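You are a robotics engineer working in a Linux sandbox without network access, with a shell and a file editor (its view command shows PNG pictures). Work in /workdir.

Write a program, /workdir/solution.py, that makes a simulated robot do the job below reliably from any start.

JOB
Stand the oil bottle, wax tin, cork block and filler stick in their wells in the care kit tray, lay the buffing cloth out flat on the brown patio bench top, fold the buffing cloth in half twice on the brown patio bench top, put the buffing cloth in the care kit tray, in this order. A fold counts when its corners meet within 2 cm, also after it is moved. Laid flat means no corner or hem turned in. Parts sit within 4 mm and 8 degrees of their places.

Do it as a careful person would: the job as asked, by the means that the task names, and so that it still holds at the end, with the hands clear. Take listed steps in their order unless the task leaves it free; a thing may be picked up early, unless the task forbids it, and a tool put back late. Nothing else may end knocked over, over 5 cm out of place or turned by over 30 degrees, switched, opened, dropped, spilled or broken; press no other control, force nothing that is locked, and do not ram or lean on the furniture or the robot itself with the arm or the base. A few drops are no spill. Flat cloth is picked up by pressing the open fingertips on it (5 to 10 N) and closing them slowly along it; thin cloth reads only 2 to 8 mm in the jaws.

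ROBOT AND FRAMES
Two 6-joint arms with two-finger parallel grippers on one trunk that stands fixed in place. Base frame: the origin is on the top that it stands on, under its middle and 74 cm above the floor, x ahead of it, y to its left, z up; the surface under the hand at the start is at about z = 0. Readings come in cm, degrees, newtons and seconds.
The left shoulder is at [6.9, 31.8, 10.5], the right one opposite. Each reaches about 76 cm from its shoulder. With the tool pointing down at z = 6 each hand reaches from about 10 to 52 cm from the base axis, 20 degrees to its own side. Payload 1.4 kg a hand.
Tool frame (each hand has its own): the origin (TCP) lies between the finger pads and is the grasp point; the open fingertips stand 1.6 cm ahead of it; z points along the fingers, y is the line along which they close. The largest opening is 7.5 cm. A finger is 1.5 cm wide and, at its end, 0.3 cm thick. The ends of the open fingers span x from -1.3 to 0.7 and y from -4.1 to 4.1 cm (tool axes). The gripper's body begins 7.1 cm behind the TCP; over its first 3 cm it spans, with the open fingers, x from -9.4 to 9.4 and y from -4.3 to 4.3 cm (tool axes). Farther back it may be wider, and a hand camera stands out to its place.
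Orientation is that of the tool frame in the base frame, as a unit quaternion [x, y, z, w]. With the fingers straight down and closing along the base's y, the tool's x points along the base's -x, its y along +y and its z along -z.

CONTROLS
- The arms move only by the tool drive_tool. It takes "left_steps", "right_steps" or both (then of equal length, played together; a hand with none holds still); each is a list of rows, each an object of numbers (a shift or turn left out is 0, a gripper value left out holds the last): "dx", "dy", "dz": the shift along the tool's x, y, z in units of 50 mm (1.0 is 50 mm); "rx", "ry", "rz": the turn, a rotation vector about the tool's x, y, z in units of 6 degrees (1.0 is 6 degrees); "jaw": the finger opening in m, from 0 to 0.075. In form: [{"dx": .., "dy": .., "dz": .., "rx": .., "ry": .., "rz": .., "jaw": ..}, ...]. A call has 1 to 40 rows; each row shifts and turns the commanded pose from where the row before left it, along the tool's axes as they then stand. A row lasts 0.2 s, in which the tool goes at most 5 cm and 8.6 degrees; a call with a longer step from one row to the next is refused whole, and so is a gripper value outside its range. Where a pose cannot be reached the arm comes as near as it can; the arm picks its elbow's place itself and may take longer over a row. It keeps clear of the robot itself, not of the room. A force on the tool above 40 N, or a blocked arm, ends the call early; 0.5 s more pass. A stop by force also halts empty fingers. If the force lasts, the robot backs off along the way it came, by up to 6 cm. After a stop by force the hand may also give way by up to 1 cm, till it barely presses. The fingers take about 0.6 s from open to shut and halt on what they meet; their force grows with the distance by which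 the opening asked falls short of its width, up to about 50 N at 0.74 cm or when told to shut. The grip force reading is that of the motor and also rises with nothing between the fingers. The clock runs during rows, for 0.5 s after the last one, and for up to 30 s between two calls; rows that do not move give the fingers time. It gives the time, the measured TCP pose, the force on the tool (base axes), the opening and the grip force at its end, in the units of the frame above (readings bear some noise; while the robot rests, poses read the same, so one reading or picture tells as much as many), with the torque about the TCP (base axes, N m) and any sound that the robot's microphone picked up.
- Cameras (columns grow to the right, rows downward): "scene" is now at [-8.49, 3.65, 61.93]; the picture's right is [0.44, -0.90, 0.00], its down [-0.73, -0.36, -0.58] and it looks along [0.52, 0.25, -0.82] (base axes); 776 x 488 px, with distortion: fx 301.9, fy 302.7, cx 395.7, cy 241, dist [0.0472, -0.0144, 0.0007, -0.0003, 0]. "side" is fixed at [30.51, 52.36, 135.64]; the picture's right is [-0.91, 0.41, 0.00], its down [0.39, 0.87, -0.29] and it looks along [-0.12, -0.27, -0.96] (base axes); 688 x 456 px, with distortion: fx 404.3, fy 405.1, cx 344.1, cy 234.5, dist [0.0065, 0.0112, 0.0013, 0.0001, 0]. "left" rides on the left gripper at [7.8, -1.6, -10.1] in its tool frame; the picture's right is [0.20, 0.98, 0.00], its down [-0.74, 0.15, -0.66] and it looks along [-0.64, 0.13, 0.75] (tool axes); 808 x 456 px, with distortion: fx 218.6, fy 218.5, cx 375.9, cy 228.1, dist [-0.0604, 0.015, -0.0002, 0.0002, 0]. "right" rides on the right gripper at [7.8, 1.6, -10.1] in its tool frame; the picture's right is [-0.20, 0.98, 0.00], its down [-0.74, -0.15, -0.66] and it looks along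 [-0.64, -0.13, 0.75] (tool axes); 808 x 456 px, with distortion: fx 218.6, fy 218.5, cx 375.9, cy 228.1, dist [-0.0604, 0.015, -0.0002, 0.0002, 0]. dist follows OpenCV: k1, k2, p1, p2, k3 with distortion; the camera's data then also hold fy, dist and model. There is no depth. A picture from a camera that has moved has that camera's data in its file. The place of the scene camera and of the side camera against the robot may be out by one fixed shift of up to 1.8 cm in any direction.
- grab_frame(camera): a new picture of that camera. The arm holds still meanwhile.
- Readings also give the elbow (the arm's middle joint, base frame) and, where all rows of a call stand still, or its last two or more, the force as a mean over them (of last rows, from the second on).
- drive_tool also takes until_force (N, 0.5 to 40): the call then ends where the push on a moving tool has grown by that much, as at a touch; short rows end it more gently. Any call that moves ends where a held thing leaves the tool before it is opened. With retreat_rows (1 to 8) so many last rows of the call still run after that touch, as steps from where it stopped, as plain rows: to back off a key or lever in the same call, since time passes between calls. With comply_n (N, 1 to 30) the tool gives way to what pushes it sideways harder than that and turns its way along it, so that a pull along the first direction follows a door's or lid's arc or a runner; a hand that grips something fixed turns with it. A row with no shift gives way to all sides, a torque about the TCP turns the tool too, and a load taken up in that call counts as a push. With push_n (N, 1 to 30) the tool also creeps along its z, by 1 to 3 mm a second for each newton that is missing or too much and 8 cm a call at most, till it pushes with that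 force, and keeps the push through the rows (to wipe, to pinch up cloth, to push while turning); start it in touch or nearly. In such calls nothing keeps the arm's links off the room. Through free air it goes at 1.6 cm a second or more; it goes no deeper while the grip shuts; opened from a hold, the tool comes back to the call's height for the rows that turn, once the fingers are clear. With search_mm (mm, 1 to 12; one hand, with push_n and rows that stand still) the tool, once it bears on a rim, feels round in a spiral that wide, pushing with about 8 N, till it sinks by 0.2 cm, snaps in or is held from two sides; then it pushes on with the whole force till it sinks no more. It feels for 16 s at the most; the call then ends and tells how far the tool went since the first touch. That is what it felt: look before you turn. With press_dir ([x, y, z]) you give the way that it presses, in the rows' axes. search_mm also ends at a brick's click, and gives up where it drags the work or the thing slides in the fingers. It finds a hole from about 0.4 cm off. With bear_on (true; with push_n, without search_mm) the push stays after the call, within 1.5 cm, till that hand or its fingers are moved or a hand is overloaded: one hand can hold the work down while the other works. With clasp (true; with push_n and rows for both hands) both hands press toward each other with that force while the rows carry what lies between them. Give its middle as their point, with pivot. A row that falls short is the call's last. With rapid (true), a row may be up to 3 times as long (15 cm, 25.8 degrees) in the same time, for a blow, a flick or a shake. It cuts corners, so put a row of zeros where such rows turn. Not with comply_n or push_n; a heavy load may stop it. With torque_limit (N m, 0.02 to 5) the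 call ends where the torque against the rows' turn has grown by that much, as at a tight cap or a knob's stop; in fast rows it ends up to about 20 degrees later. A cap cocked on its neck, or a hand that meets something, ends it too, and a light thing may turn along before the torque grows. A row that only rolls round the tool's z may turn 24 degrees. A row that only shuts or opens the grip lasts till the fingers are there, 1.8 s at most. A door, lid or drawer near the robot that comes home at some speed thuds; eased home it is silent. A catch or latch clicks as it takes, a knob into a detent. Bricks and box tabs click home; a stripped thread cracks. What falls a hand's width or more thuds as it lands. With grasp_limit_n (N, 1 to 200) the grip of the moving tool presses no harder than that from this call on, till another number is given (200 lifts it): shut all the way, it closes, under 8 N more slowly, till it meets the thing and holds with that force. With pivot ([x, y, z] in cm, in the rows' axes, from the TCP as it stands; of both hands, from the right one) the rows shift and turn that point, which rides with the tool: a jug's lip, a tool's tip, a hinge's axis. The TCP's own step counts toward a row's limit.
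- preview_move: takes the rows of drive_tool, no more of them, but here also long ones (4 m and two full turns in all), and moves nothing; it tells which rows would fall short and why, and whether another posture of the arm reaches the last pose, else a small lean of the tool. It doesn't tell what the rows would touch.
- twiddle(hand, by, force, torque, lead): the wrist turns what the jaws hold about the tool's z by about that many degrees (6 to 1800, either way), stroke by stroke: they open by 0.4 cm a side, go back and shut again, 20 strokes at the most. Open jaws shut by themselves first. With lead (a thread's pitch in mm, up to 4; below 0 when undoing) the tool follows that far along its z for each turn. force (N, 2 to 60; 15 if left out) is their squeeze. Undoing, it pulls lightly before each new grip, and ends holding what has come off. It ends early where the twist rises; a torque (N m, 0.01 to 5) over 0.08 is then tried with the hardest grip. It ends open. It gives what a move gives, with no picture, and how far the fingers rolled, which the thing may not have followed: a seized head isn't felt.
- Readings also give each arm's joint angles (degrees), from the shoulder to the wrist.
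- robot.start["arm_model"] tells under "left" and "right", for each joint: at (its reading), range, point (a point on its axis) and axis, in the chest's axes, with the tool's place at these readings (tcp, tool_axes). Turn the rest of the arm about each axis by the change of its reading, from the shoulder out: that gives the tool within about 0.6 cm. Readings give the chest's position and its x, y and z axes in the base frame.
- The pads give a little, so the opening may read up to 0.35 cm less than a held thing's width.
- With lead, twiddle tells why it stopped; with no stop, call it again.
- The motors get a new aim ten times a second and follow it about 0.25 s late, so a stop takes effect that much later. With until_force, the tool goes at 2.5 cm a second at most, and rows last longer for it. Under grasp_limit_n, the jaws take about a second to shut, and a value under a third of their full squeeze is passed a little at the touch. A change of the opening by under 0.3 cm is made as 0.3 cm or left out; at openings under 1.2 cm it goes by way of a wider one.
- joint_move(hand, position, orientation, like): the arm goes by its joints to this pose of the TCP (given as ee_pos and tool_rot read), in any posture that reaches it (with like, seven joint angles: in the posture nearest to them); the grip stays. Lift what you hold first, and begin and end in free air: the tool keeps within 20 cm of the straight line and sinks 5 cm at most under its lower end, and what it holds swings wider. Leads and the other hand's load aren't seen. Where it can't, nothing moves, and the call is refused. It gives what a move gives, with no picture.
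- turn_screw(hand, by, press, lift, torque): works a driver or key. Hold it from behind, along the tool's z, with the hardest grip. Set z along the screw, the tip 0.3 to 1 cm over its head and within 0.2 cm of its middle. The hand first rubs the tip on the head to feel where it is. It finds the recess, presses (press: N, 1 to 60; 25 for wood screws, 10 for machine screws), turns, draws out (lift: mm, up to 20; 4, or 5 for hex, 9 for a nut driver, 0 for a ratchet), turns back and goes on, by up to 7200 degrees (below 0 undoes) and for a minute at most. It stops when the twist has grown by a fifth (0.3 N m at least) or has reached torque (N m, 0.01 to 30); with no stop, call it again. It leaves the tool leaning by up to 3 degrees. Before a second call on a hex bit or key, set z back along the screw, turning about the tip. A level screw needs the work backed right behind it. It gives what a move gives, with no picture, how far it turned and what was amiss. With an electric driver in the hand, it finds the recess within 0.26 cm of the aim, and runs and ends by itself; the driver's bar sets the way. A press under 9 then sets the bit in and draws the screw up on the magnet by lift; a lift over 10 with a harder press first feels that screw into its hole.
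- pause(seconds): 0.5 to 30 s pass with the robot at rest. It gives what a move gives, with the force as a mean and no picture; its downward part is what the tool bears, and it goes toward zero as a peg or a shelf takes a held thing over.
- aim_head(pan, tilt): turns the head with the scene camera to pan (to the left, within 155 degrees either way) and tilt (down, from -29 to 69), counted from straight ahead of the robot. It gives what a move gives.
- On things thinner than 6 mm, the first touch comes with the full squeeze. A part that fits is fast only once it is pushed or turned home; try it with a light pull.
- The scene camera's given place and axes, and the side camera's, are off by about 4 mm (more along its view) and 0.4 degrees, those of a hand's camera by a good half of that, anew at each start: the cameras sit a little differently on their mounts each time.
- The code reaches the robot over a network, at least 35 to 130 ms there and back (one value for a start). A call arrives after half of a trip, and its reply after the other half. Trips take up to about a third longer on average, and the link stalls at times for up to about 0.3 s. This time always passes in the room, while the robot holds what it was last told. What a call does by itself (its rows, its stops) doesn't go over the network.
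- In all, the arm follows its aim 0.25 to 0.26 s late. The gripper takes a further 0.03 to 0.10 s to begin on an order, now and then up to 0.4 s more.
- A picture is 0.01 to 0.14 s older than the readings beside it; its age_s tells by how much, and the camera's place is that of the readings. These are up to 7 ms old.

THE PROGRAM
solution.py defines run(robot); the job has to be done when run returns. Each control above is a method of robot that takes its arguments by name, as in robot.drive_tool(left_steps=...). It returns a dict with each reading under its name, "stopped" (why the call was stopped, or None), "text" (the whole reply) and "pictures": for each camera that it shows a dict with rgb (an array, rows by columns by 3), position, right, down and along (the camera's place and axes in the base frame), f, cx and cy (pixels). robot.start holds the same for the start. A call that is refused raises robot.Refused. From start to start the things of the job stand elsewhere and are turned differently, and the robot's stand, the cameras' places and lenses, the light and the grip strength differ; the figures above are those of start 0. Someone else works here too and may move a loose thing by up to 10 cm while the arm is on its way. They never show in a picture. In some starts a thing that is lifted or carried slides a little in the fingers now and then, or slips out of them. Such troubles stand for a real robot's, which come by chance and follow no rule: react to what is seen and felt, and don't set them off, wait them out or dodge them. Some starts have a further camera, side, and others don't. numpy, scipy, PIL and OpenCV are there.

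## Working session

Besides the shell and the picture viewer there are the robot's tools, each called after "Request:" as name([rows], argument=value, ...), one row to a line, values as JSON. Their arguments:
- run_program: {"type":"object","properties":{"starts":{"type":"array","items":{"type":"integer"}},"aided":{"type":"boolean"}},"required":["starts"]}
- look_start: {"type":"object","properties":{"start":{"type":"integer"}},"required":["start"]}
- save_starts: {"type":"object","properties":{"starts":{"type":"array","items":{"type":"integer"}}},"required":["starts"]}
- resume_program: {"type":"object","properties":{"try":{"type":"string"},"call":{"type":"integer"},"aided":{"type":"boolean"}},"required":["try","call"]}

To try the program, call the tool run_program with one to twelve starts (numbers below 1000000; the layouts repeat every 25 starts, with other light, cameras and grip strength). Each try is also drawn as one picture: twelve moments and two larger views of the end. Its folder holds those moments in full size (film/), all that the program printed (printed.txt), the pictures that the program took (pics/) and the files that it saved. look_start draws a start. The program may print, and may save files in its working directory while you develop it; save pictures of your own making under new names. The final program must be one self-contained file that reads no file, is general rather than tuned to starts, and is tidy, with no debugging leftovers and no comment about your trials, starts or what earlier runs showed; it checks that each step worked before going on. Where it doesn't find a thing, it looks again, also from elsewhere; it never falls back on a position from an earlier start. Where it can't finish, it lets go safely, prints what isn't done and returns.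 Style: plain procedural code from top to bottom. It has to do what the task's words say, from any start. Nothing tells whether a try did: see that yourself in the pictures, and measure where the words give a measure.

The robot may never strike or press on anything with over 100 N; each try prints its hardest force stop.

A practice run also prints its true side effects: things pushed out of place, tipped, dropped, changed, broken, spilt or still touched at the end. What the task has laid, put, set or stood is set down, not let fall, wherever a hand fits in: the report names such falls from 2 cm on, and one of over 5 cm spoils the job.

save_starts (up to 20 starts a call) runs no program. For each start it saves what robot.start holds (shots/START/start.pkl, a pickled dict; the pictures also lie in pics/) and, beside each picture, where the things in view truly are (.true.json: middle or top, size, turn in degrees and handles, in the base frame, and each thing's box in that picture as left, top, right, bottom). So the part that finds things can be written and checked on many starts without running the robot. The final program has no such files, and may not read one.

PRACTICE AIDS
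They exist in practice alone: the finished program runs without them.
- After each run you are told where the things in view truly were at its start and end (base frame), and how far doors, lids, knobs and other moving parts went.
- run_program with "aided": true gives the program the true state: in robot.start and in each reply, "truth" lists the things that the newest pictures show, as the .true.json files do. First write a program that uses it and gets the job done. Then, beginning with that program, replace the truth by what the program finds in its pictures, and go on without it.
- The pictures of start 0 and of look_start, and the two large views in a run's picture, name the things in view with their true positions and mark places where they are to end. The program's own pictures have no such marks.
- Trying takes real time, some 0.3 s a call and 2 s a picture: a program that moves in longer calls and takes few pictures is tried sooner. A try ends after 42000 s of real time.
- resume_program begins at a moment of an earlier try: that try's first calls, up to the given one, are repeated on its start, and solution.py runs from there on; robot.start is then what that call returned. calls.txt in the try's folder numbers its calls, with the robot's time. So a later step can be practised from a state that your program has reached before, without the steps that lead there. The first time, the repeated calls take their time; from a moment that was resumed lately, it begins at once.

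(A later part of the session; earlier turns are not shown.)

```bash
cd /workdir && cat dev/src/62_parts.py dev/src/64_stand.py dev/x_f1.py; cat dev/dbg.py; cat dev/x_all.py
```

```text
# --------------------------------------------------------------------------- planning how to move a part


def seat_pose(job, part):
    return compose(job.tray, (at_height(part.seat, TRAY_FLOOR), np.eye(3)))


def is_seated(job, part):
    place = job.places[part.name]
    return norm(place[0] - seat_pose(job, part)[0]) < 0.6 and place[1][2, 2] > math.cos(math.radians(7))


def above(pose, height):
    return pose[0] + height * UP, pose[1]


def backed_off(pose, distance):
    return pose[0] - distance * pose[1][:, 2], pose[1]


def grip_pose(part, place, spin, pitch):
    """The tool's pose with the middle of the pads on a part's axis; spin and pitch are in the part's own frame."""
    axes = attitude(spin, pitch)
    pad, lowest = axes @ (-0.3, 0, max(0.7, 2.05 - part.size[-1])), (finger_corners(1, 0) @ axes.T)[:, 2].min()
    return compose(place, (np.array([-pad[0], -pad[1], part.grip - lowest]), axes))


def way_out(part, pitch):
    """How far the open hand has to back off from a grip to be clear of the part."""
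    cosine, sine = np.abs(direction(pitch))
    return (part.height - part.grip) * cosine + part.size[0] * sine + 2.0


def best_grip(job, hand, part, place, side, pitch, slack):
    """The cost and spin of the roomiest grip on a part at a place, of those that the arm can take and lift.

    side tells across which of a block's sides the jaws close, slack how much wider than the part they open.
    """
    askew = (0, 12, -12) if slack > RELEASE_SLACK else (0,)
    spins = [(spin, 0) for spin in range(0, 360, 12)] if len(part.size) == 1 else [
        (90 * side + turn + off, abs(off) / 2) for turn in (0, 180) for off in askew]
    opening, options = min(7.5, 2 * part.size[-1 - side] + slack), []
    for spin, cost in spins:
        pose = grip_pose(part, place, spin, pitch)
        poses = [pose, (pose[0] + at_height(direction(bearing(hand, pose[0])), 5), pose[1]),
                 *(backed_off(pose, share * way_out(part, pitch)) for share in (0.5, 1))]
        lowest = min(place_points(pose, finger_corners(way, opening))[:, 2].min() for way in (1, -1))
        if lowest > ground_level(job, pose[0]) % TRAY_HEIGHT - 0.25 and all(joints_for(job, hand, pose, 5) is not None for pose in poses):
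            room = clearance(job, hand, poses, opening).min()
            if room > 0.05:
                tilt, roll = math.degrees(math.acos(min(1.0, -pose[1][2, 2]))), joints_for(job, hand, pose)[5]
                options.append((cost + 4 / min(room + 0.6, 3) + (roll / 70) ** 2 + (tilt / 23) ** 2, spin))
    return min(options, default=(math.inf, None))


def plan_move(job, part, place, goals):
    """The easiest way for one hand to take a part from its place to one of these poses, or None."""
    plans = []
    pitches = range(-20, 45, 4) if place[1][2, 2] > 0.7 else [way * pitch for way in (1, -1) for pitch in range(42, 133, 6)]
    for hand, side, pitch in itertools.product(HANDS, range(len(part.size)), pitches):
        cost, spin = best_grip(job, hand, part, place, side, pitch, min(GRIP_SLACK, 2 * part.size[-1]))
        for goal in goals if spin is not None else ():
            goal_cost, goal_spin = best_grip(job, hand, part, goal, side, pitch, RELEASE_SLACK)
            if goal_spin is not None:
                tried = sum(old.hand == hand and abs(old.pitch - pitch) < 5 for old in job.failed_plans)
                plans.append(SimpleNamespace(
                    cost=cost + goal_cost + side + 1.5 * tried, hand=hand, span=2 * part.size[-1 - side], place=place, spin=spin, pitch=pitch,
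                    goal=goal, goal_axes=grip_pose(part, goal, goal_spin, pitch)[1], way_out=way_out(part, pitch)))
    return min(plans, key=lambda plan: plan.cost, default=None)


def free_spots(job):
    """Points of the bench with much room round them, near enough for both arms."""
    spots = grid_points((24, 38), (-21, 0), 3).reshape(-1, 3)
    room = np.min([distance_to(thing, spots) for thing in obstacles(job)], axis=0)
    return spots[np.argsort(np.linalg.norm(spots - ARM_BASE["left"], axis=1) - 4 * np.minimum(room, 9))[:2]]


def plan_part(job, part):
    """The next move for a part: into its well if that is easy, else to a handier place on the bench."""
    place = job.places.pop(part.name)
    plan = plan_move(job, part, place, [seat_pose(job, part)]) if place[1][2, 2] > 0.7 else None
    if not plan or plan.cost > 11.5:
        spots = free_spots(job)
        turns = (0,) if len(part.size) == 1 else (0, 45, -45)
        plan = (plan_move(job, part, place, [(spot, rot_z(bearing("left", spot) + turn)) for spot in spots for turn in turns]) or plan
                or plan_move(job, part, place, [lying_pose(part, spots[0], yaw) for yaw in (30, 210)]))
    job.places[part.name] = place
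    if not plan:
        raise Trouble("it is out of reach")
    return plan
# --------------------------------------------------------------------------- standing the parts in their wells


def lift(job, hand, height):
    carry(job, {hand: [tip_of(tool(job, hand)) + height * UP]}, step=1.5)


def refit(job, view, part, place, shift, tilt, turn):
    """A part's pose and its agreement with a picture, searched about a place on the ground."""
    middle = place_points(place, UP * part.height / 2)
    return fit_part(job, view, part, place, (middle, np.eye(3)), (shift, shift, min(shift, 0.4), tilt, tilt, turn))


def pick(job, part, plan):
    """Look at the part from just above it, grip it and lift it; gives its pose in the tool's frame.

    One that slides far down in the fingers could swing: the plan then is to put it back.
    """
    hand, opening = plan.hand, min(7.5, plan.span + min(GRIP_SLACK, 2 * part.size[-1]))
    hover = backed_off(grip_pose(part, plan.place, plan.spin, plan.pitch), plan.way_out)
    travel(job, {hand: backed_off(hover, 1)}, {hand: opening})
    come_to(job, {hand: hover})
    view = look(job, hand)
    place, agreement = max((refit(job, view, part, plan.place, shift, 0.5, 3) for shift in (0.4, 0.8)), key=lambda fit: fit[1])
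    job.trace("hover", round(agreement, 2), place[0] - plan.place[0])
    if agreement < 0.45:
        raise Trouble(f"the {part.name} isn't where it was")
    pose = grip_pose(part, place, plan.spin, plan.pitch)
    come_to(job, {hand: backed_off(pose, 2.0)})
    come_to(job, {hand: pose})
    set_jaws(job, {hand: [plan.span + 0.6, plan.span + 0.6, 0]}, grasp_limit_n=GRIP_FORCE)
    if abs(width(job, hand) - plan.span) > 0.7:
        raise Trouble(f"the fingers missed the {part.name}")
    grip = compose(invert(tool(job, hand)), (place[0], place[1] @ rot_z(wrap(plan.spin, 90) * (len(part.size) == 2))))
    grip[0][1] = 0
    del job.places[part.name]
    job.load[hand] = place_points(grip, part_hull(part))
    lift(job, hand, 4.5)
    held = see_held(job, hand, part, grip)
    if (held[0] - grip[0])[2] > 1.3 and place[1][2, 2] > 0.99:
        plan.goal, plan.goal_axes = place, pose[1]
    return held


def see_held(job, hand, part, grip):
    """The pose of a held part in the tool's frame: near to what it was, unless it has clearly slid or swung."""
    view, frame = look(job, hand), tool(job, hand)
    pads = backed_off(frame, -0.5)[0], rot_z(heading(frame[1][:, 1]) - 90)
    colours, fits = bench_colours(job, view), []
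    for drop, spread, doubt in ((0, (0.15, 0.1, 0.12, 0.6, 0.8, 1), 0), (0, (0.3, 0.18, 0.3, 1.2, 1.5, 1), 0.06),
                                (0, (0.2, 0.15, 0.9, 0.8, 1.5, 1), 0.1), (0, (0.2, 0.15, 0.2, 0.8, 12, 1), 0.18),
                                (part.height / 4, (0.3, 0.15, 0.7, 0.8, 3, 1), 0.12)):
        pose, agreement = fit_part(job, view, part, above(compose(frame, grip), -drop), pads, spread)
        fits.append((pose, agreement, agreement + likeness(job, view, colours, part, pose[0][None], pose[1], 1)[0] - doubt))
    pose, agreement, _ = max(fits, key=lambda fit: fit[2])
    job.trace("held", np.array([fit[2] for fit in fits]), place_points(invert(frame), pose[0]) - grip[0], rotvec(frame[1].T @ pose[1] @ grip[1].T))
    if agreement < 0.34 or width(job, hand) < part.size[-1]:
        raise Trouble(f"the {part.name} doesn't show between the fingers")
    grip = compose(invert(frame), pose)
    job.load[hand] = place_points(grip, part_hull(part))
    return grip


def see_seat(job, hand, part, grip):
    """Where a held part's seat is by the hand's camera, in that arm's own reckoning."""
    view = look(job, hand)
    hide_part(view, part, compose(tool(job, hand), grip))
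    for other in PARTS:
        if other.name in job.places:
            hide_part(view, other, job.places[other.name])
    believed = view.pose
    if not fit_to_tray(view, job.tray, (0.5, 0.7)):
        raise Trouble("the tray isn't where it was")
    return compose(believed, compose(invert(view.pose), seat_pose(job, part)))


def release(job, plan):
    """Open the fingers a little and back off from the part that they held."""
    hand, pose = plan.hand, tool(job, plan.hand)
    set_jaws(job, {hand: [plan.span + RELEASE_SLACK] * 3})
    job.load[hand] = np.zeros((0, 3))
    glide(job, {hand: [backed_off(pose, plan.way_out)]}, 1.0)


def tool_over(part, goal, grip, axes):
    """The tool's pose that puts a part, held with this grip, at a goal, with the tool as near to these axes as can be."""
    turn = heading(goal[1].T @ axes[:, 1]) - heading(grip[1][1])
    turn = turn if len(part.size) == 1 else 180 * round(turn / 180)
    return compose((goal[0], goal[1] @ rot_z(turn)), invert(grip))


def set_down(job, part, plan, grip):
    """Put a held part down on the bench."""
    hand = plan.hand
    travel(job, {hand: above(tool_over(part, plan.goal, grip, plan.goal_axes), 5)})
    pose = tool_over(part, plan.goal, see_held(job, hand, part, grip), plan.goal_axes)
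    come_to(job, {hand: above(pose, 1.5)})
    glide(job, {hand: [above(pose, -0.6)]}, 0.8)
    release(job, plan)
    job.places[part.name] = plan.goal


def lower(job, hand, pose):
    """Take a part down to its seat, circling a little if it bears on the rim; tells whether it got there."""
    def height():
        job.trace("down", tool(job, hand)[0] - pose[0])
        return (tool(job, hand)[0] - pose[0])[2]

    glide(job, {hand: [above(pose, 0.4)]}, 0.6)
    for radius in (0.2, 0.4):
        if height() > 1.1:
            ring = [at_height(radius * direction(angle), 0.3) for angle in range(0, 360, 45)] + [0.3 * UP]
            follow(job, {hand: [must_reach(job, hand, (pose[0] + offset, pose[1])) for offset in ring]})
    if height() < 1.35:
        glide(job, {hand: [above(pose, -0.4)]}, 0.6)
    return height() < 0.9


def insert(job, part, plan, grip):
    """Bring a held part over its well, line the two up by the hand's camera and lower it in."""
    hand, lip = plan.hand, RACK_TOP - TRAY_FLOOR
    for short, high in ((12, 6), (16, 8), (8, 8), (14, 8)):
        # The grip is checked short of the well, whose rim could be taken for the part's foot.
        position, axes = above(tool_over(part, plan.goal, grip, plan.goal_axes), high)
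        travel(job, {hand: within_reach(job, hand, (position - at_height(short * direction(bearing(hand, position)), 0), axes))})
        grip = see_held(job, hand, part, grip)
        travel(job, {hand: above(tool_over(part, plan.goal, grip, plan.goal_axes), 5)})
        for height in (lip + 1.6, lip + 0.7, lip + 0.5, None):
            seat = see_seat(job, hand, part, grip)
            pose = tool_over(part, seat, grip, plan.goal_axes)
            off = place_points(invert(seat), compose(tool(job, hand), grip)[0])
            job.trace("off", off, rotvec(seat[1].T @ tool(job, hand)[1] @ grip[1]))
            if height is None or (norm(off[:2]) < 0.16 and off[2] < lip + 1.0):
                break
            come_to(job, {hand: above(pose, height)})
        if lower(job, hand, pose):
            release(job, plan)
            job.places[part.name] = seat_pose(job, part)
            return
        lift(job, hand, 6)
    raise Trouble(f"the {part.name} doesn't go into its well")


def follow_tray(job, view):
    """Keep track of the tray, should it have been moved."""
    for part in PARTS:
        if part.name in job.places:
            hide_part(view, part, job.places[part.name])
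    seen_from = view.pose
    match = fit_to_tray(view, job.tray, (0.5, 0.5), (6, 4, 3, 2))
    view.pose = seen_from
    tray = tray_in_view(match, job.tray) if match else spot_tray(view)
    view.hidden[:] = False
    if not tray:
        raise Trouble("the tray isn't in sight")
    job.trace("tray", tray[0] - job.tray[0])
    for part in PARTS:
        if part.name in job.places and is_seated(job, part):
            job.places[part.name] = compose(tray, compose(invert(job.tray), job.places[part.name]))
    job.tray = tray


def find_part(job, view, part):
    """A part's pose in a picture: where it was last known, else in its well, else anywhere; or None."""
    for guess in filter(None, (job.places.get(part.name), seat_pose(job, part))):
        place, agreement = refit(job, view, part, guess, 0.15, 0.5, 2)
        score = likeness(job, view, bench_colours(job, view), part, place[0][None], place[1], 1)[0]
        job.trace("known", part.name, round(agreement, 2), round(score, 2))
        if agreement > 0.5 and score > 0.25:
            return place
    return spot_part(job, view, part) or (spot_part(job, view, part, lying=True) if len(part.size) == 1 else None)


def survey(job, needed):
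    """Look where the tray and the parts are now; if the needed one doesn't show, look from elsewhere."""
    park(job)
    view = look_towards(job, (42, 10))
    follow_tray(job, view)
    places = {part.name: find_part(job, view, part) for part in PARTS}
    for target in ((35, -25), (35, 35)):
        places[needed.name] = places[needed.name] or find_part(job, look_towards(job, target), needed)
    job.places = {name: place for name, place in places.items() if place}
    if needed.name not in job.places:
        raise Trouble(f"the {needed.name} isn't in sight")


def let_go_safely(job, plan):
    """After a mishap, put down what the hand still holds on a free spot, and get the hand clear."""
    hand = plan.hand
    if len(job.load[hand]) and width(job, hand) > 1:
        lift(job, hand, 7)
        spot = free_spots(job)[0]
        axes = rot_z(bearing(hand, spot) - bearing(hand, tool(job, hand)[0])) @ tool(job, hand)[1]
        load = job.load[hand] @ axes.T
        pose = spot - at_height(load.mean(0), load[:, 2].min()), axes
        travel(job, {hand: within_reach(job, hand, above(pose, 5))})
        carry(job, {hand: [tip_of(above(pose, -0.6))]}, {hand: axes}, 0.8)
    job.load[hand] = np.zeros((0, 3))
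    set_jaws(job, {hand: [max(width(job, hand), min(7.5, plan.span + RELEASE_SLACK))] * 3})
    carry(job, {hand: [tip_of(backed_off(tool(job, hand), plan.way_out))]}, step=1.5)


def stand_in_well(job, part):
    """Move a part till it is seen to stand in its well."""
    plan, problem, job.failed_plans = None, "it keeps coming out", []
< truncated lines 297-349 >
...,n):
            unpress(job,R,7.4); look(job,'right',f'up{k}')
            carry(job,{'left':[at_height(tip_of(spots['left']),g('zL',2.2)*k)]},step=1); rep(f'g{k}',True); look(job,'right',f'lift{k}')
            R={'right':tip_pose(tip_of(spots['right']),rot(at_height(g('lean',0)*direction(line),0))@spots['right'][1])}
            gather(job,R,g('F2',10.),g('stop',3.0) if k<n-1 else g('last',1.6)); rep('gath',True)
        log('  off2',(tip_of(tool(job,'right'))-tip_of(spots['right'])).round(1),np.round(cloth_reach(job,'right',line),1)); look(job,'right','mid'); shut_along(job,R,{'right':g('F3',4.)},0,False,g('lim',200))
    rep('shut',True); look(job,'right','shut')
    dz=g('zL',2.2)*(n-1); spots['left']=spots['left']
    apart=norm((tip_of(spots['left'])-tip_of(spots['right']))[:2]); first=tip_of(spots['left'])[:2]
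    def move(stops):
        routes={h:[] for h in HANDS}
        for (point,z,share,lean),h in itertools.product(stops,HANDS):
            a=line+share*(-89-line); up=rot(at_height(lean*direction(a),0))
            tip=at_height(point+(h=='right')*(apart+.3+.7*share)*direction(a),z)-(h=='right')*dz*up[:,2]
            routes[h].append(nearest_pose(job,h,tip,up@rot_z(a-line)@spots[h][1],job.q[h]))
        follow(job,joint_paths(job,routes,2),apart=-1.5)
    move([(first,7+dz/2,0,0)]); rep('tent',True); look(job,'right','tent')
    start=np.array([46.,-13.]); l1=g('l1',40); l2=g('l2',40)
    move([(first+w*(start-first),z,s,s*40) for w,z,s in((0,11,.2),(.1,15,.5),(.3,19,.8),(1,20,1))])
    move([(np.array([job.edge+1.5,-13]),20,1,l1)]); note(job,job.robot.pause(seconds=1)); rep('hang'); look(job,'right','hang')
    move([(np.array([x,-13]),z,1,l) for x,z,l in((job.edge+1.5,11,l1),(job.edge-4,10,l1),(job.edge-21,9,l2),(29,4.5+dz*.5,l2))]); rep('laid')
    set_jaws(job,dict.fromkeys(HANDS,[PINCH_OPENING]))
    carry(job,{h:[tip_of(tool(job,h))+(0,s,5),tip_of(tool(job,h))+(3,4*s,9)] for h,s in zip(HANDS,(1,-1))},step=2)
    shape=see_cloth(job); job.hook('fold',shape); C=rep('end')
    def side(tag):
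        C=corners(job); p=at_height(C[:,:2].mean(0)+(-6,-4),2.5); travel(job,{'right':nearest_pose(job,'right',p,attitude(75,25),job.q['right'])},{'right':7.5}); note(job,job.robot.pause(seconds=.5)); look(job,'right',tag)
    if g('stroke',0):
        side('side0'); q=four_sides(shape); c=C[:,:2].mean(0)
        for Fs in v.stroke:
            sp={'left':landing_pose(job,'left',q.corners[1]+(3.5,-3.5),bearing('left',q.corners[1])),'right':tip_pose(at_height(c+(-8,2.2),.5),attitude(-70,-20))}
            travel(job,{h:above(p,4) for h,p in sp.items()},dict.fromkeys(sp,0)); come_to(job,{h:above(p,1.8) for h,p in sp.items()}); press(job,sp,{'left':8.,'right':Fs}); rep('pressed')
            path=[must_reach(job,'right',(sp['right'][0]+np.array([9*s,-1*s,0]),sp['right'][1])) for s in np.linspace(.1,1,10)]
            follow(job,{'right':path},forces={'right':[Fs]*10}); rep('stroked'); log('   tip',tip_of(tool(job,'right')))
            carry(job,{h:[tip_of(tool(job,h))+5*UP] for h in HANDS},step=2); park(job,['left']); C=rep('free'); c=C[:,:2].mean(0); side('side1')
    if not g('square',0): return
    q=four_sides(shape); back={'left':landing_pose(job,'left',q.corners[1]+(2.5,-8),bearing('left',q.corners[1]))}
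    for way in v.square:
        d=direction(way); side=direction(90 if way==180 else 180); a=C[:,:2]@d
        p0=C[:,:2].mean(0); p0=p0+side*((C[:,:2]@side).max()+.3-p0@side); s0=p0+d*(a.min()-1.3-p0@d); length=a.max()-a.min()+1.3+g('over',.3)
        sp={'right':landing_pose(job,'right',s0,way-90 if way==90 else 90),**back}
        log('push',way,s0,length,'yaw',yaw_of(sp['right']))
        hover(job,shape,sp,0); come_to(job,{h:above(p,1.6) for h,p in sp.items()}); press(job,sp,{'left':7.,'right':g('Fs',3.)})
        path=[must_reach(job,'right',(sp['right'][0]+at_height(d*length*s,.1),sp['right'][1])) for s in np.linspace(.15,1,7)]
        follow(job,{'right':path},forces={'right':[g('Fs',3.)]*7}); rep('pushed'); log('   tip',tip_of(tool(job,'right'))); look(job,'right','pushed')
        carry(job,{'right':[tip_of(tool(job,'right'))+at_height(-.7*d,1),tip_of(tool(job,'right'))+at_height(-d,5)]},step=1); rep('off'); look(job,'right','off')
        carry(job,{'left':[tip_of(tool(job,'left'))+5*UP]},step=2); shape=see_cloth(job); C=rep('free')
"""dev helpers: truth, logging"""
import os,sys,pickle,time,core
from core import *
np.set_printoptions(precision=2,suppress=True,linewidth=200)
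def start_no(): return int(os.getcwd().split('start')[-1])
LOGF=None
def log(*a):
    global LOGF
    if LOGF is None: LOGF=open('log.txt','w')
    print(*a,file=LOGF,flush=True)
class Spy:
    """wraps robot: remembers truth, keeps pictures"""
    def __init__(s,robot): s.r=robot; s.start=robot.start; s.Refused=robot.Refused; s.truth={t['name']:t for t in robot.start.get('truth') or []}; s.n=0; s.pics=[]; s.calls=0; s.t0=time.time(); s.cmd={h:read_pose(robot.start,h) for h in HANDS}; s.moves=[]
    def __getattr__(s,name):
        f=getattr(s.r,name)
        def g(**kw):
            r=f(**kw); s.calls+=1
            if name=='drive_tool':
                for h in HANDS:
                    if h+'_steps' not in kw: continue
                    Q=[]
                    for w in kw[h+'_steps']:
                        s.cmd[h]=compose(s.cmd[h],(5*np.array([w.get(k,0) for k in('dx','dy','dz')]),rot(6*np.array([w.get(k,0) for k in('rx','ry','rz')])))); Q.append(inverse(h,s.cmd[h]))
                    if r['stopped']: s.cmd[h]=read_pose(r,h)
                    s.moves.append((h,Q,inverse(h,read_pose(r,h)),r['stopped'],s.calls))
            if name=='grab_frame':
                s.n+=1; s.truth.update({t['name']:t for t in r.get('truth') or []}); s.seen=[t['name'] for t in r.get('truth') or []]
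            elif r.get('stopped'): log('STOPPED',name,r['stopped'][:170])
            elif name=='drive_tool' and 'out of reach' in r['text']: log('SHORT',[l for l in r['text'].splitlines() if 'out of reach' in l],[np.round(r[h+'_ee_pos']).tolist() for h in HANDS],[np.round(r[h+'_joint angles']).tolist() for h in HANDS])
            return r
        return g
_look=core.look
def look(job,camera,tag=''):
    v=_look(job,camera); v.cam=camera; v.tag=tag; v.truth=dict(job.robot.truth); v.reading={k:x for k,x in job.reading.items() if k not in('pictures','text','truth','arm_model')}; v.arms={h:job.q[h].copy() for h in HANDS}
    w=SimpleNamespace(**vars(v)); os.makedirs('v',exist_ok=True); w.file=f'v/{len(job.robot.pics):03d}.png'; cv2.imwrite(w.file,v.rgb,[cv2.IMWRITE_PNG_COMPRESSION,1]); w.rgb=None; w.hidden=np.packbits(v.hidden); w.call=job.robot.calls
    job.robot.pics.append(w); return v
core.look=look
def dump(job):
    job.trace=job.hook=None
    pickle.dump((SimpleNamespace(**{k:v for k,v in vars(job).items() if k!='robot'}),job.robot.pics),open('views.pkl','wb'))
def load(run,keep=None):
    job,V=pickle.load(open(f'/workdir/runs/{run}/views.pkl','rb')); V=[v for v in V if not keep or keep(v)]; job.trace=print
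    for v in V:
        v.rgb=cv2.imread(f'/workdir/runs/{run}/{v.file}') if hasattr(v,'file') else cv2.imdecode(v.png,1); v.hidden=np.unpackbits(v.hidden)[:v.rgb[:,:,0].size].reshape(v.rgb.shape[:2])>0
    return job,V
def keep(job,name): pickle.dump(SimpleNamespace(**{k:v for k,v in vars(job).items() if k not in('robot','reading','trace','hook')}),open(f'job_{name}.pkl','wb')); log('KEEP',name,'calls',job.robot.calls,'t',job.reading['time'])
def restore(robot,run,name):
    job=pickle.load(open(f'/workdir/runs/{run}/job_{name}.pkl','rb')); job.robot=robot; job.trace=log; job.failed_spots=[]; job.hook=lambda name:cloth(job,'h '+name); note(job,robot.start); job.load=getattr(job,'load',dict.fromkeys(HANDS,np.zeros((0,3)))); return job
def miss(job,hand,pose):
    p,R=tool(job,hand); return p-pose[0],rotvec(R@pose[1].T)
def cloth(job,tag,cam='scene'):
    look(job,cam,tag); return truth_log(job,tag)
def truth_log(job,tag):
    t=job.robot.truth['buffing cloth']; C=np.array(t['own_corners'])
    log('CLOTH',tag,'' if 'buffing cloth' in job.robot.seen else 'STALE',C.tolist(),t['lies_open'],'t',job.reading['time'],'calls',job.robot.calls)
    return C
def tag(job,name): job.robot.pics[-1].tag=name
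def spread(C): return round(max(norm(a[:2]-b[:2]) for a in C for b in C),1)
def wrap_fn(name,after=None,before=None):
    f=getattr(core,name)
    def g(*a,**k):
        if before: before(*a,**k)
        r=f(*a,**k)
        if after: after(r,*a,**k)
        return r
    setattr(core,name,g); globals()[name]=g
def _take(job,shape,spots,**k):
    [v for v in job.robot.pics if v.cam=='scene'][-1].spots=spots
wrap_fn('take',before=_take)
def _pinched(r,job,spots,*a,**k):
    for h,p in spots.items(): log('  pinch',h,tip_of(p)[:2].round(1),'yaw',round(heading(p[1][:,1])-90),'tilt',round(math.degrees(math.acos(-p[1][2,2]))),'off',(tip_of(tool(job,h))-tip_of(p)).round(1),'w',width(job,h))
wrap_fn('pinch',_pinched)
def _pressed(r,job,spots,force,*a,**k):
    log('  press',force,*[((tip_of(tool(job,h))-tip_of(p)).round(1),job.reading[h+'_force']) for h,p in spots.items()])
wrap_fn('press',_pressed)
def true_parts(job,seated=True):
    for part in PARTS:
        job.places[part.name]=compose(job.tray,(at_height(part.seat,.6),np.eye(3)))

def parts_from_truth(job):
    for part in PARTS:
        for n,t in job.robot.truth.items():
            if n.endswith(part.name): job.places[part.name]=(at_height(t['centre'],t['foot_top_z'][0]),rot_z(t['yaw']+90))
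def state(job,name):
    shape=see_cloth(job); t=job.robot.truth['buffing cloth']['lies_open']; tag(job,f'{name} {t} {shape.cover:.2f}'); C=truth_log(job,name)
    if shape.cover>.7 or name[0]!='s':
        q=four_sides(shape); log('  quad',q.corners.round(1).tolist(),'sides',q.sides.round(1),'gaps',q.gaps.round(1)); shape.quad=q
    if name[0]!='s':
        D=np.linalg.norm(C[:,None]-C,axis=-1); log('  pairs',np.sort(D[np.triu_indices(4,1)]).round(1))
    return shape,t
def guarded(f):
    def run(robot):
        import traceback
        box=[]
        try: f(Spy(robot),box)
        except Exception as e: log('FAILED',traceback.format_exc()[-900:])
        finally:
            if box: dump(box[0])
    return run
def end_job(robot,run):
    job=pickle.load(open(f'/workdir/runs/{run}/views.pkl','rb'))[0]; job.robot=robot; job.trace=log; note(job,robot.start); return job
def corners(job): return np.array(job.robot.truth['buffing cloth']['own_corners'])
def closeup(job,hand,point,tag,yaw=None,z=7):
    yaw=bearing(hand,point) if yaw is None else yaw
    p=at_height(np.array(point[:2])-3*direction(yaw),z)
    travel(job,{hand:nearest_pose(job,hand,p,attitude(yaw,10),job.q[hand])},{hand:7.5}); note(job,job.robot.pause(seconds=.5)); look(job,hand,tag); return truth_log(job,tag)
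def dist(job,tag,cam='scene'):
    C=cloth(job,tag,cam); log('  d01 d12 d23 d30 d02 d13',[float(round(norm(C[i]-C[j]),1)) for i,j in ((0,1),(1,2),(2,3),(3,0),(0,2),(1,3))]); return C
def take_at(job,pts,yaws=None):
    spots={h:pinch_pose(job,h,np.array(p[:2]),(yaws or {}).get(h,0)) for h,p in pts.items()}
    travel(job,{h:above(p,4) for h,p in spots.items()},dict.fromkeys(spots,4)); pinch(job,spots); return spots
def rapid(job,hands,offsets):
    rows={}
    for h in hands:
        base=job.command[h]; poses=[base]+[(base[0]+np.array(o[:3],float),rot(np.array(o[3:6] if len(o)>3 else (0,0,0),float))@base[1]) for o in offsets]
        rows[h]=[row_between(a,b) for a,b in zip(poses,poses[1:])]; job.command[h]=poses[-1]
    drive(job,rows,rapid=True)
def jshake(job,hands,dqs):
    rows={}
    for h in hands:
        q=inverse(h,job.command[h]); poses=[job.command[h]]+[forward(h,q+np.array(d,float)) for d in dqs]
        rows[h]=[row_between(a,b) for a,b in zip(poses,poses[1:])]; job.command[h]=poses[-1]
    t=job.reading['time']; drive(job,rows,rapid=True); log('  shake took',round(job.reading['time']-t,1),len(dqs),[l for l in job.reading['text'].split('\n') if 'reach' in l or 'stop' in l])
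def variant():
    import fcntl
    with open('/workdir/dev/queue.txt','r+') as f:
        fcntl.flock(f,fcntl.LOCK_EX); L=f.read().splitlines(); f.seek(0); f.truncate(); f.write('\n'.join(L[1:]))
    log('VARIANT',L[0]); return SimpleNamespace(**eval('dict(%s)'%L[0]))
def flat108(robot,box):
    job=restore(robot,'042_start108','parts'); box.append(job)
    travel(job,{h:above(rest_pose(job,h),1) for h in HANDS})
    return job,state(job,'s5')[0]
def pairs(job,tag,cam='scene',P=((0,1),(3,2))):
    look(job,cam,tag); C=corners(job); log('PAIRS',tag,*[(C[j]-C[i]).round(1) for i,j in P],'z',C[:,2],'tips',*[tip_of(tool(job,h)).round(1) for h in HANDS],'w',[width(job,h) for h in HANDS],'' if 'buffing cloth' in job.robot.seen else 'STALE'); return C
def move_tips(job,routes,axes,step=2.5): carry(job,routes,axes,step)
def half108(robot,box,run='052_start108'):
    job=end_job(robot,run); box.append(job); job.hook=lambda n:None
    job.command={h:read_pose(robot.start,h) for h in HANDS}
    for k in range(2): travel(job,{h:above(rest_pose(job,h),1-k) for h in HANDS})
    return job,state(job,'f1')[0]
LIMIT=[1100]
def hooks(job):
    job.trace=log; count=itertools.count()
    def hook(name,shape=None):
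        if shape is None: look(job,'scene')
        t=job.robot.truth['buffing cloth']; C=np.array(t['own_corners']); D=np.sort(np.linalg.norm(C[:,None]-C,axis=-1)[np.triu_indices(4,1)]).round(1); k=next(count)
        s=f"@{k} {name} call {job.robot.calls} t {job.reading['time']:.0f} open {t['lies_open']}"+('' if 'buffing cloth' in job.robot.seen else ' STALE')
        if shape is not None:
            s+=f' cover {shape.cover:.2f}'
            if name!='flat' or shape.cover>.75: q=four_sides(shape); s+=f' sides {q.sides.round(1)} gaps {q.gaps.round(1)}'
            pickle.dump(SimpleNamespace(**{k:v for k,v in vars(job).items() if k not in('robot','reading','trace','hook')}),open(f'job_{job.robot.calls}.pkl','wb'))
        if name!='flat': s+=f' pairs {D} w {[width(job,h) for h in HANDS]}'
        if name=='flat' and job.reading['time']>LIMIT[0]: log(s); raise KeyError('time')
        log(s); log('   C',C.tolist()); [v for v in job.robot.pics if v.cam=='scene'][-1].tag=f"{name}{k} {t['lies_open']}"
    job.hook=hook
def resume(robot,box,run,call):
    job=pickle.load(open(f'/workdir/runs/{run}/job_{call}.pkl','rb')); job.robot=robot; job.aim=getattr(job,'aim',dict.fromkeys(HANDS,np.zeros(3))); job.edge=getattr(job,'edge',job.tray[0][0]+29.5); note(job,robot.start); box.append(job); hooks(job); return job
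import sys; sys.path.insert(0,'/workdir/dev')
from dbg import *
@guarded
def run(robot,box):
    B=core.begin
    def begin(r): job=B(r); box.append(job); hooks(job); return job
    core.begin=begin; core.print=log
    S=core.stand_in_well
    def stand(job,part): S(job,part); log('DONE',part.name,job.reading['time'],robot.calls)
    core.stand_in_well=stand
    core.run(robot); log('END',box[0].reading['time'],robot.calls)
```

```bash
cd /workdir && tail -32 dev/src/64_stand.py; head -45 dev/x_f1.py; cat dev/fake.py; cat dev/ed.py; cat dev/sum.sh; cat dev/build.py
```

```text
        spot = free_spots(job)[0]
        axes = rot_z(bearing(hand, spot) - bearing(hand, tool(job, hand)[0])) @ tool(job, hand)[1]
        load = job.load[hand] @ axes.T
        pose = spot - at_height(load.mean(0), load[:, 2].min()), axes
        travel(job, {hand: within_reach(job, hand, above(pose, 5))})
        carry(job, {hand: [tip_of(above(pose, -0.6))]}, {hand: axes}, 0.8)
    job.load[hand] = np.zeros((0, 3))
    set_jaws(job, {hand: [max(width(job, hand), min(7.5, plan.span + RELEASE_SLACK))] * 3})
    carry(job, {hand: [tip_of(backed_off(tool(job, hand), plan.way_out))]}, step=1.5)


def stand_in_well(job, part):
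    """Move a part till it is seen to stand in its well."""
    plan, problem, job.failed_plans = None, "it keeps coming out", []
    for _ in range(12):
        try:
            if plan:
                job.failed_plans.append(plan)
                let_go_safely(job, plan)
            plan = None
            survey(job, part)
            if is_seated(job, part):
                return
            plan = plan_part(job, part)
            job.trace("plan", part.name, plan.goal[0], plan.hand, round(plan.cost, 1), plan.pitch, plan.spin, plan.span, plan.place[0], plan.place[1][:, 2])
            grip = pick(job, part, plan)
            (insert if norm(plan.goal[0] - seat_pose(job, part)[0]) < 1 else set_down)(job, part, plan, grip)
            plan = None
        except Trouble as trouble:
            job.trace("TROUBLE", trouble)
            problem = trouble
    raise Trouble(f"the {part.name} isn't in its well: {problem}")
import sys; sys.path.insert(0,'/workdir/dev')
from dbg import *
def gather(job,spots,F,stop):
    come_to(job,{h:above(p,1.6) for h,p in spots.items()})
    lean=lambda:[round(math.degrees(math.asin(tool(job,h)[1][2,1])),1) for h in spots]; a=lean()
    press(job,spots,dict.fromkeys(spots,F)); b=lean(); shut_along(job,spots,dict.fromkeys(spots,F),stop); log('  lean',a,b,lean())
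def unpress(job,spots,op):
    follow(job,{h:[must_reach(job,h,above(p,z)) for z in (.1,.4,1.,1.4)] for h,p in spots.items()})
    set_jaws(job,{h:[op] for h in spots})
@guarded
def run(robot,box):
    v=variant(); g=lambda k,d:getattr(v,k,d); job=resume(robot,box,v.run,v.call)
    shape=see_cloth(job); fold,hems,angle=facing_side(shape,125)
    job.hook('fold',shape); C=corners(job); line=wrap(angle-180); X=direction(line+90)
    o=np.argsort(C[:,:2]@X); o=[*sorted(o[2:],key=lambda k:C[k,2]),*sorted(o[:2],key=lambda k:C[k,2])]
    core.check_grips=lambda job:None
    def rep(tag,flat=False):
        look(job,'scene',tag); C=corners(job)[o]; D=np.linalg.norm(C[:,None]-C,axis=-1); R=rot_z(line+90)
        if flat: log(tag.ljust(6),'top-bot far',((C[1]-C[0])@R).round(1),'near',((C[3]-C[2])@R).round(1),'w',[width(job,h) for h in HANDS])
        else: log(tag.ljust(6),'near-top',C[3],'near-bot, far-bot, far-top',*[(C[k]-C[3]).round(1) for k in (2,0,1)],'MAX',D.max().round(1),'w',[width(job,h) for h in HANDS])
        return C
    rep('start',True)
    hems=hems+X*((C.mean(0)[:2]-hems)@X)+.25*X; fold=fold+.25*X
    spots={"left":tip_pose(at_height(fold+1.1*direction(line),0),attitude(line,30)),
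           "right":tip_pose(at_height(hems-g('inR',2.4)*direction(line),g('zR',0)),attitude(line,g('pR',-12)))}
    hover(job,shape,spots,7.4); R={'right':spots['right']}; L={'left':spots['left']}
    n=g('n',1); F=g('F',20.)
    if n==1: raise_ridge(job,spots,F,1.6,8)
    else:
        gather(job,spots,F,g('stop',3.0)); log('  off',[(tip_of(tool(job,h))-tip_of(spots[h])).round(1) for h in HANDS])
        follow(job,{h:[must_reach(job,h,above(p,z)) for z in (.1,.3,.5,.6,.6)] for h,p in spots.items()})
        for _ in range(3):
            try: set_jaws(job,{'left':[0]*2},grasp_limit_n=g('limL',200)); break
            except Trouble: pass
        for k in range(1,n):
            unpress(job,R,7.4); look(job,'right',f'up{k}')
            carry(job,{'left':[at_height(tip_of(spots['left']),g('zL',2.2)*k)]},step=1); rep(f'g{k}',True); look(job,'right',f'lift{k}')
            R={'right':tip_pose(tip_of(spots['right']),rot(at_height(g('lean',0)*direction(line),0))@spots['right'][1])}
            gather(job,R,g('F2',10.),g('stop',3.0) if k<n-1 else g('last',1.6)); rep('gath',True)
        log('  off2',(tip_of(tool(job,'right'))-tip_of(spots['right'])).round(1),np.round(cloth_reach(job,'right',line),1)); look(job,'right','mid'); shut_along(job,R,{'right':g('F3',4.)},0,False,g('lim',200))
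    rep('shut',True); look(job,'right','shut')
    dz=g('zL',2.2)*(n-1); spots['left']=spots['left']
    apart=norm((tip_of(spots['left'])-tip_of(spots['right']))[:2]); first=tip_of(spots['left'])[:2]
    def move(stops):
        routes={h:[] for h in HANDS}
"""kinematic stand-in for the robot"""
from dbg import *
class Fake:
    def __init__(s,job):
        s.cmd={h:forward(h,job.q[h]) for h in HANDS}; s.q={h:job.q[h].copy() for h in HANDS}; s.w={h:4. for h in HANDS}; s.t=0; s.calls=0; s.rows=[]; s.pics=[SimpleNamespace(cam='scene')]; s.job=job; s.worst={}
        job.command=dict(s.cmd); job.robot=s; note(job,s.read())
    def read(s):
        r={'text':'','time':s.t,'stopped':None,'head pan, tilt':np.zeros(2)}
        for h,side in zip(HANDS,(-1,1)):
            q=s.q[h]; r[h+'_joint angles']=[side*q[0],q[1],0,q[2]+90,q[3]+90,90-side*q[4],-side*q[5]]; r[h+'_width']=s.w[h]; r[h+'_force']=[0,0,0]
            r[h+'_ee_pos']=forward(h,q)[0]; r[h+'_tool_rot']=Rotation.from_matrix(forward(h,q)[1]).as_quat()
        return r
    def pause(s,seconds): s.t+=seconds; return s.read()
    def drive_tool(s,left_steps=None,right_steps=None,**k):
        n=len(left_steps or right_steps); s.calls+=1; s.t+=.5+.2*n; rows=[]
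        for i in range(n):
            for h,st in zip(HANDS,(left_steps,right_steps)):
                if st:
                    w=st[i]; s.cmd[h]=compose(s.cmd[h],(5*np.array([w.get(k,0) for k in('dx','dy','dz')]),rot(6*np.array([w.get(k,0) for k in('rx','ry','rz')]))))
                    if 'jaw' in w: s.w[h]=max(.24,100*w['jaw'])
            for h in HANDS:
                c=inverse(h,s.cmd[h])
                if c is None: print('BEYOND',h,s.cmd[h][0])
                else: s.q[h]=c-np.clip(c-s.q[h],-FRICTION_LAG,FRICTION_LAG)
            q=s.q; P={h:true_pose(s.job,h,q[h]) for h in HANDS}
            rows.append(np.r_[tip_of(P['left']),tip_of(P['right']),arm_gap(s.job,q),[clearance(s.job,h,[P[h]],s.w[h])[0] for h in HANDS],[math.degrees(math.acos(min(1,-P[h][1][2,2]))) for h in HANDS]])
        s.rows.append(np.array(rows)); return s.read()
def shape_of(poly,cell=.2):
    ground=grid_points((-25,75),(-75,100),cell,.2); mask=np.zeros(ground.shape[:2],np.uint8)
    cv2.fillPoly(mask,[np.round((np.array(poly)-ground[0,0,:2])/cell).astype(np.int32)[:,::-1]],1)
    contour=cv2.findContours(mask,cv2.RETR_EXTERNAL,cv2.CHAIN_APPROX_NONE)[0][0]; points=ground[mask>0][:,:2]
    return SimpleNamespace(outline=ground[contour[:,0,1],contour[:,0,0],:2],points=points,middle=points.mean(0),cover=len(points)*(cell/35)**2,cell=cell,origin=ground[0,0,:2],level=.2,depth=cv2.distanceTransform(mask,cv2.DIST_L2,5)*cell)
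def fake_job(run='033_start3'):
    job=pickle.load(open(f'/workdir/runs/{run}/job_parts.pkl','rb')); job.failed_spots=[]; job.trace=print; job.hook=lambda *a:None; Fake(job); return job
core.stretch=lambda job:hands_apart(job)
core.aim_by_cloth=lambda *a:None; core.cloth_reach=lambda *a:[17.5,17.5]
import dbg; dbg.log=print
"""edit helpers"""
def sub(f,a,b):
    f='/workdir/dev/src/'+f if '/' not in f else f
    s=open(f).read(); assert s.count(a)>=1,(f,a); open(f,'w').write(s.replace(a,b))
def span(f,a,b,new):
    """replace from the start of a up to the start of b (None: the end)"""
    f='/workdir/dev/src/'+f if '/' not in f else f
    s=open(f).read(); i=s.index(a); j=s.index(b,i+1) if b else len(s); open(f,'w').write(s[:i]+new+s[j:])
#!/bin/bash
for f in /workdir/runs/$1*/log.txt; do echo "== $(dirname $f | sed 's/.*\///') parts $(grep DONE $f | tail -1 | cut -d' ' -f4-) : $(grep '^@.* flat' $f | sed 's/.*open \([0-9.]*\).*/\1/' | tr '\n' ' ')"; grep -e '^@' $f | grep -B1 -e ' hang ' | head -1 | cut -c1-150;  grep -e '^@' -e TROUBLE -e FAILED -e Error -e Stopped -e balance $f | grep -v '^@.* flat' | uniq -c | sed 's/^ *1 //' | cut -c1-190; done
import glob,sys
src='\n\n'.join(open(f).read().rstrip('\n')+'\n' for f in sorted(glob.glob('/workdir/dev/src/*.py')))
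open('/workdir/dev/core.py','w').write(src)
if 'final' in sys.argv: open('/workdir/solution.py','w').write(src)
```

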